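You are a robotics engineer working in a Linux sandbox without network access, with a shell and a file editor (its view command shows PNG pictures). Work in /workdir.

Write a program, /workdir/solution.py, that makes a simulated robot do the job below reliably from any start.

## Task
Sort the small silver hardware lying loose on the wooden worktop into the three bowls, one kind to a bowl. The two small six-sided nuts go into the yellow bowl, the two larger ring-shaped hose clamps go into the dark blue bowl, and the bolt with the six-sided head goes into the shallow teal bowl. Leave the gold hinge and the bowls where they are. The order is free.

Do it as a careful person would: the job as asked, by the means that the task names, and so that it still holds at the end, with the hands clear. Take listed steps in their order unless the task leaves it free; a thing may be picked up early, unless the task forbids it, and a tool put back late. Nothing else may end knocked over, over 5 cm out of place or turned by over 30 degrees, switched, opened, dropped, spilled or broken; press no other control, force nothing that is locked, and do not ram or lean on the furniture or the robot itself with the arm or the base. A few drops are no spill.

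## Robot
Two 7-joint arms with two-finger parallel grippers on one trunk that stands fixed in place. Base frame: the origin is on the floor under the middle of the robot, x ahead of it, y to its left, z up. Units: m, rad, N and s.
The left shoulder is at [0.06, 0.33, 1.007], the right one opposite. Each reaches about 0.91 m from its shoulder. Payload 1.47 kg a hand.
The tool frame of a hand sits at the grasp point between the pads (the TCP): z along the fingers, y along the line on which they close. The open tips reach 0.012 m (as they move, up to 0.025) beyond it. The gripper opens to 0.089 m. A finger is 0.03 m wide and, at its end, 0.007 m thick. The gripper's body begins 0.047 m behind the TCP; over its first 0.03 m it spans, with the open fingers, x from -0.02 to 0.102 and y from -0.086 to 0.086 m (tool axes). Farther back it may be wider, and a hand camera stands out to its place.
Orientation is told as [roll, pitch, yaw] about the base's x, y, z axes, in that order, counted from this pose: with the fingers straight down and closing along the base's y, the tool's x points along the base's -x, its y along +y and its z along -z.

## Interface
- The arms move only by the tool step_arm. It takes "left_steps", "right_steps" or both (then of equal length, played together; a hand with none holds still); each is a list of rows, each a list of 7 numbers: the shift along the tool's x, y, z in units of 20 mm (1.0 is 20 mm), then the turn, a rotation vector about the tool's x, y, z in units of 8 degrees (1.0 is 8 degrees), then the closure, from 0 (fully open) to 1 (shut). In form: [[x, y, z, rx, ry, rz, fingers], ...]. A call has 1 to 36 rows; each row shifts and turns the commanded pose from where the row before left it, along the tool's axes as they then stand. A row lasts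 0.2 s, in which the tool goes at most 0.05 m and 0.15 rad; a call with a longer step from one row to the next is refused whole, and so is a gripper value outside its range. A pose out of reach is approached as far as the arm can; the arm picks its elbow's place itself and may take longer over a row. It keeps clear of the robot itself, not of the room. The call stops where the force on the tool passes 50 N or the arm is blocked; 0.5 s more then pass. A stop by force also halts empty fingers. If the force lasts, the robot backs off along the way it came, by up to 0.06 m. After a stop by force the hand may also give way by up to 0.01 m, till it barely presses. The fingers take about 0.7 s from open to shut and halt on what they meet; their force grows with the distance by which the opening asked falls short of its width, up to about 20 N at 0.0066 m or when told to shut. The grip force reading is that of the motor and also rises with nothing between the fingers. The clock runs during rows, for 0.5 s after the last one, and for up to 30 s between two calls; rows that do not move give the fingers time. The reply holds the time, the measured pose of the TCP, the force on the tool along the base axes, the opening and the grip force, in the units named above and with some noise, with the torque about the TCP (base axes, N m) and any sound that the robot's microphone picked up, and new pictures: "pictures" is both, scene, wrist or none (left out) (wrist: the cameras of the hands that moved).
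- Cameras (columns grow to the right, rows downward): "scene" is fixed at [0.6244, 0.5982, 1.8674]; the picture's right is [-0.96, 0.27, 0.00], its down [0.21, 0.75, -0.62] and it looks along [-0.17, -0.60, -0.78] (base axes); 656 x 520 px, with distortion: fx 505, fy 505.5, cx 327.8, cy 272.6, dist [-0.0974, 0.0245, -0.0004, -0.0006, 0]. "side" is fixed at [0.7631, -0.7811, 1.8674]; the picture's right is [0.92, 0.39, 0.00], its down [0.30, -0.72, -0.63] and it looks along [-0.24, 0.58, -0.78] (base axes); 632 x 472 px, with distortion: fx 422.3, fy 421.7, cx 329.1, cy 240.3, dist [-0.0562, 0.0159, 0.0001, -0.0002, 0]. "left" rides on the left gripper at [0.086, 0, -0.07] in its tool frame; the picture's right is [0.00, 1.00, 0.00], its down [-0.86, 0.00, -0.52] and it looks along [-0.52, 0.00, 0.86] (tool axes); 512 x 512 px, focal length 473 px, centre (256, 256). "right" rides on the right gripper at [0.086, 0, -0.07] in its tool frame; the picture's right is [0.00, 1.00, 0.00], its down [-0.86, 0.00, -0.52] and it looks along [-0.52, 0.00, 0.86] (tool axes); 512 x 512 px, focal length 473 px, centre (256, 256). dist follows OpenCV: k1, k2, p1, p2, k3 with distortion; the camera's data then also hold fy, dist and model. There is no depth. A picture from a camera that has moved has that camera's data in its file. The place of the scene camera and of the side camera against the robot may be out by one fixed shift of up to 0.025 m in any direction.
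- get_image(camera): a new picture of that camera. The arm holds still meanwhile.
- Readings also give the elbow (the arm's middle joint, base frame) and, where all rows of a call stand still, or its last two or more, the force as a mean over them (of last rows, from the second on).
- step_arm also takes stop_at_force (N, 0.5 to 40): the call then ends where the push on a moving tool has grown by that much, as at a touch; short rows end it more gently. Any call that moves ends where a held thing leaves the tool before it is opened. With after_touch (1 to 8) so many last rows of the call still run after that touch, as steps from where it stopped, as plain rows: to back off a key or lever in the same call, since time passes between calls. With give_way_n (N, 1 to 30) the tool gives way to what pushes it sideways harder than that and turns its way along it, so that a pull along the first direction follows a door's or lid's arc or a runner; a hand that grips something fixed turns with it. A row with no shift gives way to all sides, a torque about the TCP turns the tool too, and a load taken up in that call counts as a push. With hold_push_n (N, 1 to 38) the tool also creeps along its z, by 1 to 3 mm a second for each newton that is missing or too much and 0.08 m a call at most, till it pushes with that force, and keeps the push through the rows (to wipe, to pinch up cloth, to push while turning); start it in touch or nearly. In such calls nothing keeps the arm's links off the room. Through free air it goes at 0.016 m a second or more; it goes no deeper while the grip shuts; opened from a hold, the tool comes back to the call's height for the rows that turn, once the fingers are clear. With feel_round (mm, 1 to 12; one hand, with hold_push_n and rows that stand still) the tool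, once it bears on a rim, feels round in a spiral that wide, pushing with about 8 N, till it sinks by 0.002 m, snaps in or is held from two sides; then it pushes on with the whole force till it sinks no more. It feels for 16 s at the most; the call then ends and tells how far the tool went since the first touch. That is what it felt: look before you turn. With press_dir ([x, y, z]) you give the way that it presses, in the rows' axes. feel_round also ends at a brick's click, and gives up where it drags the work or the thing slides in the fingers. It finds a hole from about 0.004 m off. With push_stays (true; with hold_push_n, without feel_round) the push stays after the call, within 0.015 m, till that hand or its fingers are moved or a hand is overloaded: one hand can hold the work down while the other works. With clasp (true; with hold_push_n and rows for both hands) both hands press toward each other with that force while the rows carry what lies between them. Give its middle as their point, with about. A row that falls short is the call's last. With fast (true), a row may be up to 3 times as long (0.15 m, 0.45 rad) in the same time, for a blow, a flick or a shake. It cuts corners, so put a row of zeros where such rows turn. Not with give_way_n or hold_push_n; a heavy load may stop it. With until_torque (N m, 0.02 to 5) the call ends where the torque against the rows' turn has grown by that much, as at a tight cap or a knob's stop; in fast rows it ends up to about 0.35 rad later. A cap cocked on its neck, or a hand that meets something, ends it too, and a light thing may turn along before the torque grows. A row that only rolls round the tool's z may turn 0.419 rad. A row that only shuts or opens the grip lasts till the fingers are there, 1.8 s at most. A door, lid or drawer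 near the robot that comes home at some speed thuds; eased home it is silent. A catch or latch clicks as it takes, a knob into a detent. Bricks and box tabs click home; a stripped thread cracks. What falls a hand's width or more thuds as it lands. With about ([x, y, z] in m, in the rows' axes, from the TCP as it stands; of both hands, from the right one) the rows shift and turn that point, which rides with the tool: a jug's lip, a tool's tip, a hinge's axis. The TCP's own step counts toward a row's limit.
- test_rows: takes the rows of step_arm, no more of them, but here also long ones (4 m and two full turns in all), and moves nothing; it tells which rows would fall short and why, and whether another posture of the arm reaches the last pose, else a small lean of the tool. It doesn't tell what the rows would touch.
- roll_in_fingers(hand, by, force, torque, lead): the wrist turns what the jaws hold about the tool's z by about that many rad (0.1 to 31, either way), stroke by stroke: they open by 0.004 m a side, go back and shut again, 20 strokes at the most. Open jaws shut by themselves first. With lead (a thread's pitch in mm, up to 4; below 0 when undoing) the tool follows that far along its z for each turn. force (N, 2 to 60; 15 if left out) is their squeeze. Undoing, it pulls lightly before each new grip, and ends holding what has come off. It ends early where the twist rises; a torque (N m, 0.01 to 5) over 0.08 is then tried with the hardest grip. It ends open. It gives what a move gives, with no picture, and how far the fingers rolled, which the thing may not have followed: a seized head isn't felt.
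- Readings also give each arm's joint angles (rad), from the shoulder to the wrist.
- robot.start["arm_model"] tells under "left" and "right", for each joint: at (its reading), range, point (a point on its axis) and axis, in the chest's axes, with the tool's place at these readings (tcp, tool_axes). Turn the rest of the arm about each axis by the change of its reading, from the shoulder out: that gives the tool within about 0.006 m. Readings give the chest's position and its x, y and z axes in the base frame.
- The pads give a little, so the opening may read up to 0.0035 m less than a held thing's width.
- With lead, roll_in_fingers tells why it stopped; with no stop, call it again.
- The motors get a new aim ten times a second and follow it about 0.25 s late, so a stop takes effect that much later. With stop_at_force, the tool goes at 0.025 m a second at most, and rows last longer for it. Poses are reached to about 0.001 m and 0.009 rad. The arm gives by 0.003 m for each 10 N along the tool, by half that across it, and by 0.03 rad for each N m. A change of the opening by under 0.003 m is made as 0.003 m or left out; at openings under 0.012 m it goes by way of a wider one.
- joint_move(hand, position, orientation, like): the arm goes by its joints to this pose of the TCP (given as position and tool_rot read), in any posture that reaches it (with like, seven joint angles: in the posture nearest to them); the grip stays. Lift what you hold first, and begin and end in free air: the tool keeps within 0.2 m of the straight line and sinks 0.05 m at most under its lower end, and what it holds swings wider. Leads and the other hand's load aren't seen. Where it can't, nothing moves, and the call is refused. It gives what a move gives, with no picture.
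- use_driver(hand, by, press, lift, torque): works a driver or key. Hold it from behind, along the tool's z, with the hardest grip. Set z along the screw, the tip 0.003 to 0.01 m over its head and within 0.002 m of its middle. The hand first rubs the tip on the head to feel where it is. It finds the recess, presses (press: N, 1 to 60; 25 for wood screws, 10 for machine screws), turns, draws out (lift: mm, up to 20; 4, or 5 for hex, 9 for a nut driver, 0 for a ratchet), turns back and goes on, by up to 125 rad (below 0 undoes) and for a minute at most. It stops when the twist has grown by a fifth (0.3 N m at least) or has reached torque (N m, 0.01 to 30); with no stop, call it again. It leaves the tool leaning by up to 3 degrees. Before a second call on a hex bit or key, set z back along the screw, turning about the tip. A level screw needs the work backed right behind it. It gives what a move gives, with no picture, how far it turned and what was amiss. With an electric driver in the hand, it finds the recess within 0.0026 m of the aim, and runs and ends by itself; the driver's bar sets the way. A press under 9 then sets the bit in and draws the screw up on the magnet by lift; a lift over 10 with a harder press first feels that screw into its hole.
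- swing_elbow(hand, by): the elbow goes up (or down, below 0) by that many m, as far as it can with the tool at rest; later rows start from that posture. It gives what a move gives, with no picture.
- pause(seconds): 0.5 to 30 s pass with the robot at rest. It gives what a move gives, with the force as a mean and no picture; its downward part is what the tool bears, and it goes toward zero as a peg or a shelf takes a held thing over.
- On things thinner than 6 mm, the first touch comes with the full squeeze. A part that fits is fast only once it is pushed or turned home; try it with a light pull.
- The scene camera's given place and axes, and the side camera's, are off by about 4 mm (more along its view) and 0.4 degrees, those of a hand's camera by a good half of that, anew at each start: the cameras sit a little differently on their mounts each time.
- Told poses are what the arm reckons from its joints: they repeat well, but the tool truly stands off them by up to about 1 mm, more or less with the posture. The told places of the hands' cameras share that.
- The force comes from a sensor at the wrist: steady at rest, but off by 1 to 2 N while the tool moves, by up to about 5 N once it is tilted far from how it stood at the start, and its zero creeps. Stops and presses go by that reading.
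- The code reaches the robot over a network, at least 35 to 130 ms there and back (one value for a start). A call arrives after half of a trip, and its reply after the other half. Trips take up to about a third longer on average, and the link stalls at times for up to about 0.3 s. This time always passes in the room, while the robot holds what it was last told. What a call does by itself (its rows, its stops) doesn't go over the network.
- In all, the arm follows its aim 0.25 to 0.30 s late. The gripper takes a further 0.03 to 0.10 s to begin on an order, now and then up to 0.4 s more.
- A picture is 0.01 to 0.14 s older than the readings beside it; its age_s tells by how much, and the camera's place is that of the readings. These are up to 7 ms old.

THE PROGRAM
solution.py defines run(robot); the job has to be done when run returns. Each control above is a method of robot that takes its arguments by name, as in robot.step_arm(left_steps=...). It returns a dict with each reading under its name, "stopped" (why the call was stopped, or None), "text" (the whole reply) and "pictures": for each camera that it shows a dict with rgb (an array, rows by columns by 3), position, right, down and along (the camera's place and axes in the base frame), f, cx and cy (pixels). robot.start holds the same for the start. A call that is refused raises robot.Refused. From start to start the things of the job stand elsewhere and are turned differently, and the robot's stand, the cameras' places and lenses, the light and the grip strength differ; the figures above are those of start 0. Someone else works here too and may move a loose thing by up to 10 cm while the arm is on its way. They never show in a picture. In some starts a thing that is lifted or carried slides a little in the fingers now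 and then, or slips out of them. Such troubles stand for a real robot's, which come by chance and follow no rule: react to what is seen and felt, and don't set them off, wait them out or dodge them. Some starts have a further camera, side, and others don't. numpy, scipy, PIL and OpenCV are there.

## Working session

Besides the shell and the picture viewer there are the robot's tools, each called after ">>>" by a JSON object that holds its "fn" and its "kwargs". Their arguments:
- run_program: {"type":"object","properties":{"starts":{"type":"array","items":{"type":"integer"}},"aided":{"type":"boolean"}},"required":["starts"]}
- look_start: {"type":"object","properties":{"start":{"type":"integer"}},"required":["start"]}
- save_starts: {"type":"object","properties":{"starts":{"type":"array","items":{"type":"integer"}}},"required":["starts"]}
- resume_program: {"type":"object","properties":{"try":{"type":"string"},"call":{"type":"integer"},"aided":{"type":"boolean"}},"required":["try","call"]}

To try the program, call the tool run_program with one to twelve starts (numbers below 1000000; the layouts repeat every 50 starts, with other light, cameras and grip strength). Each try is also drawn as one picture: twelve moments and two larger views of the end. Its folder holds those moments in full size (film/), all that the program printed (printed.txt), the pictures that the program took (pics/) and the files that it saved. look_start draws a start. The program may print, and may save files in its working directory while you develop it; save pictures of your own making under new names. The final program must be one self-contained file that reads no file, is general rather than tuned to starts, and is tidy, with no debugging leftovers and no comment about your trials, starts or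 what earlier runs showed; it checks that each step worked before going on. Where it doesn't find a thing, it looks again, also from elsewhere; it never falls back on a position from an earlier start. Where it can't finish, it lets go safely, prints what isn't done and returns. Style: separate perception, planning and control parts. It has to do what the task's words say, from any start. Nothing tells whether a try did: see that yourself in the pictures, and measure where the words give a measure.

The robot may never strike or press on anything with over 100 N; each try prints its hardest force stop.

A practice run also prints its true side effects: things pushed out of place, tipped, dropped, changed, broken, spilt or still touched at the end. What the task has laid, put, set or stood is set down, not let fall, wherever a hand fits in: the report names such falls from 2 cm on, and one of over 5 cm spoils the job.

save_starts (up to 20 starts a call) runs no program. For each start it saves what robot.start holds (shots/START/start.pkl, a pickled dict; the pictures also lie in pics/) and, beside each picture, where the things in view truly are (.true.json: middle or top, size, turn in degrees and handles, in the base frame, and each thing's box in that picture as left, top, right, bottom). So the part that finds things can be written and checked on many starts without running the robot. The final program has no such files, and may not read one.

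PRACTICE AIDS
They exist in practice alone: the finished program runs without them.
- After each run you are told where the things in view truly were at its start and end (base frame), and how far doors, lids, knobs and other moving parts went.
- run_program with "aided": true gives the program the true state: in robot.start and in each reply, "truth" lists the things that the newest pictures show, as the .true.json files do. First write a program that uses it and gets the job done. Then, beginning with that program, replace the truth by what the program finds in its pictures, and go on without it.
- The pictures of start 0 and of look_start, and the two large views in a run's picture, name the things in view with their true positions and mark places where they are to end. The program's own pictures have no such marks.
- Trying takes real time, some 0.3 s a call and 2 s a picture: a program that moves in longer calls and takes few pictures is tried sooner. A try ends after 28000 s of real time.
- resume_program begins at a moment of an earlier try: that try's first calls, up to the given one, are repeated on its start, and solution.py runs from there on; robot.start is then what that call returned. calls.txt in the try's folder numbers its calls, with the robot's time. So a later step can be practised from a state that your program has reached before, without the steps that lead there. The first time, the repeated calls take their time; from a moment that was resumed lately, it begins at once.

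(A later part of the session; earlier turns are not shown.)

View /workdir/dev/b.png

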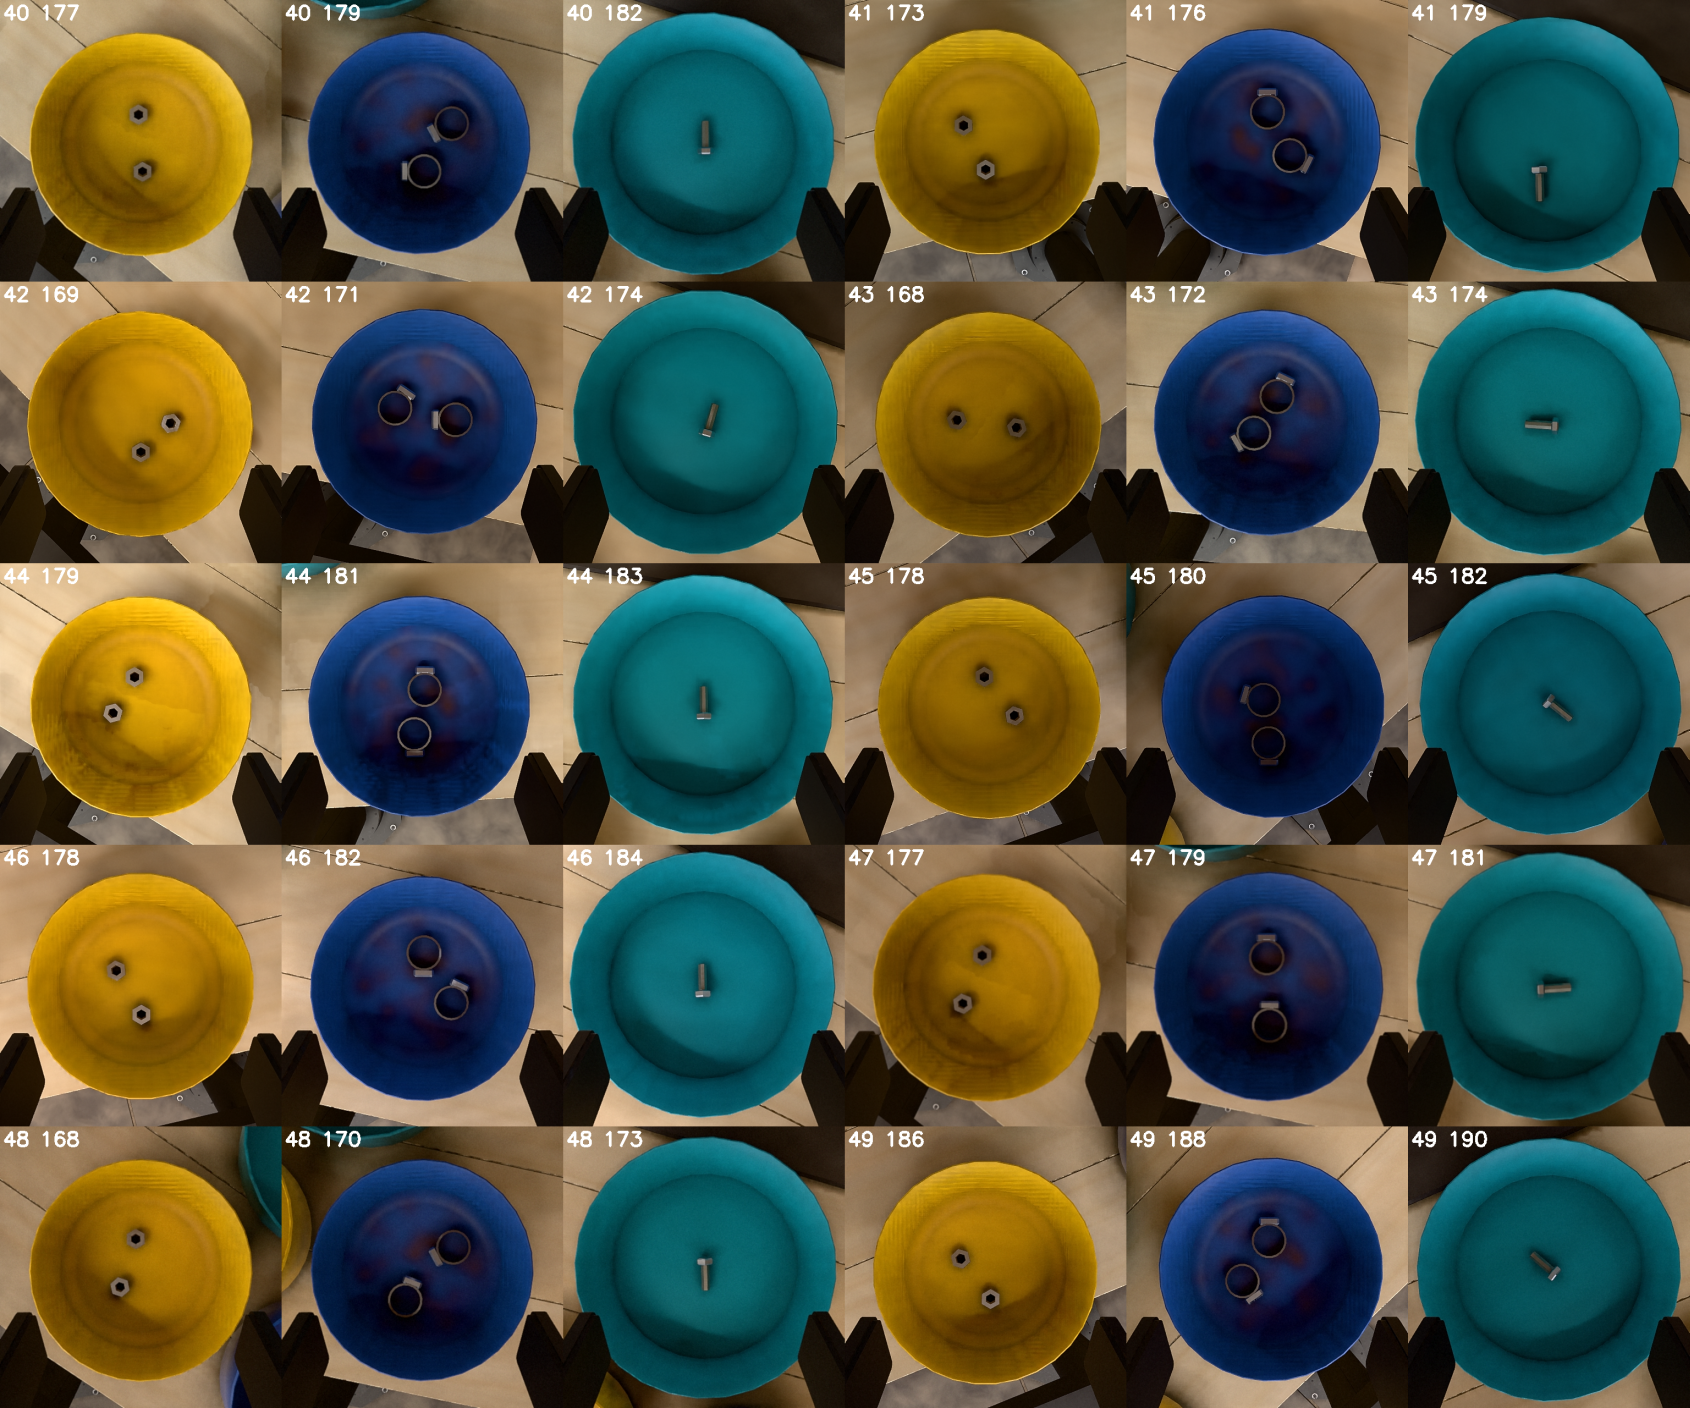

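View /workdir/dev/a.png

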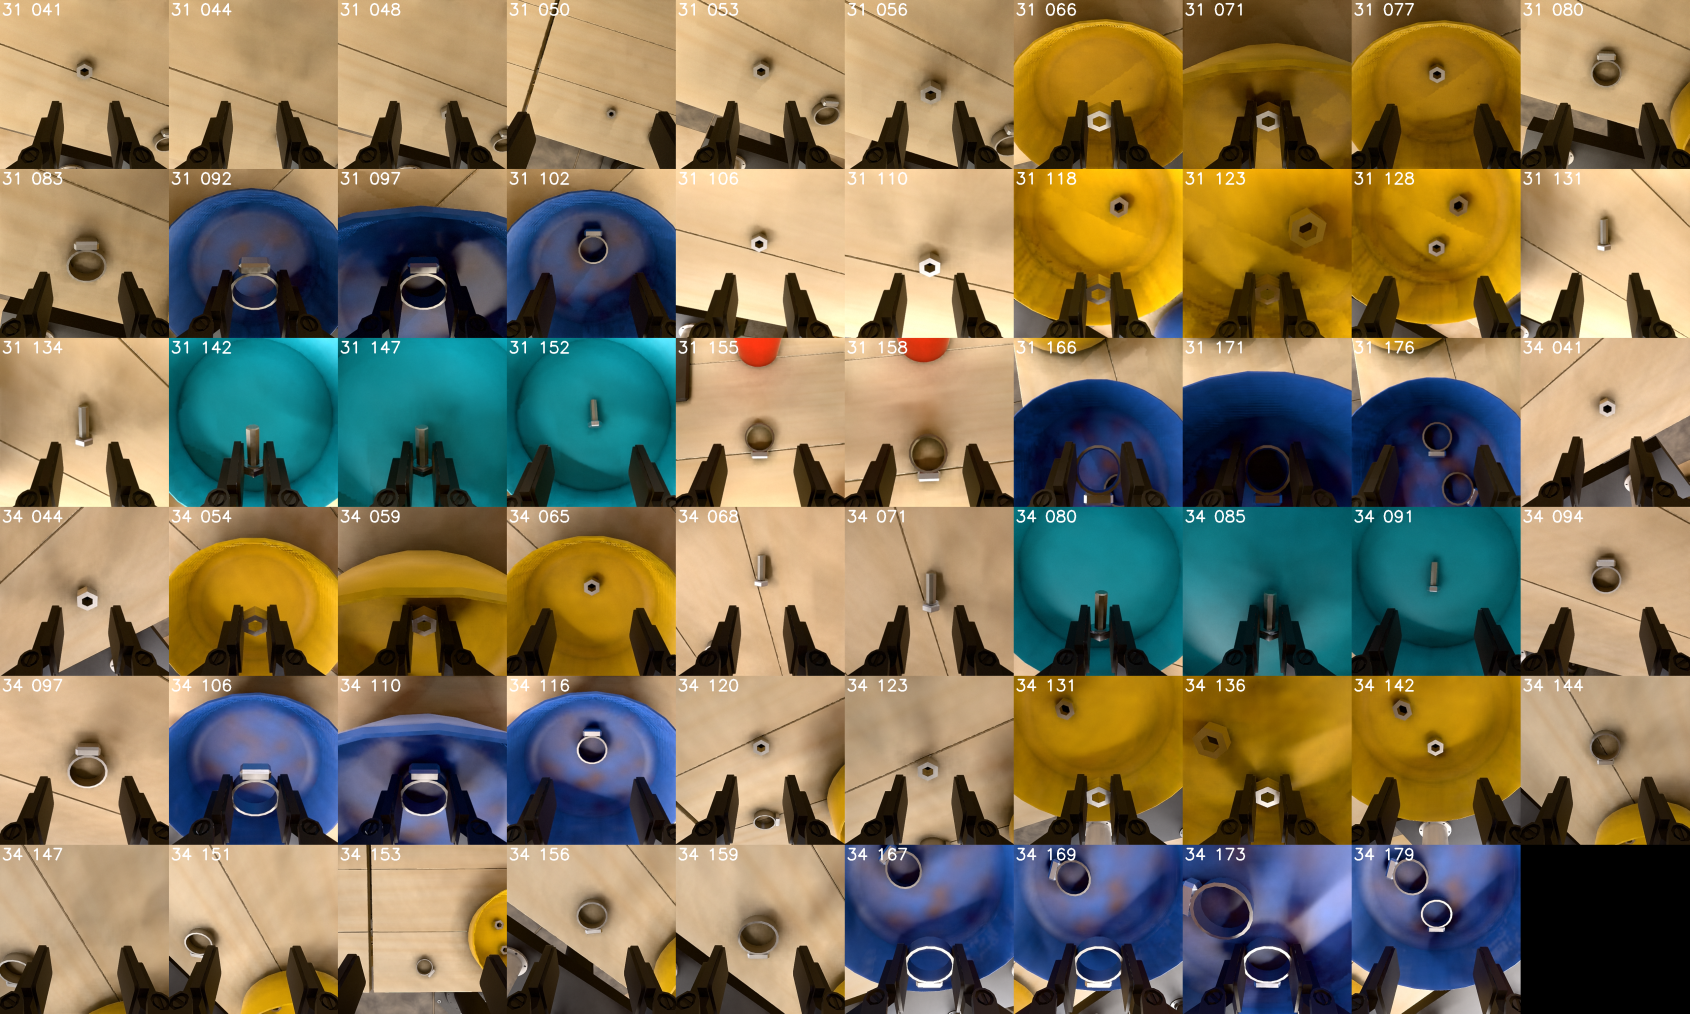

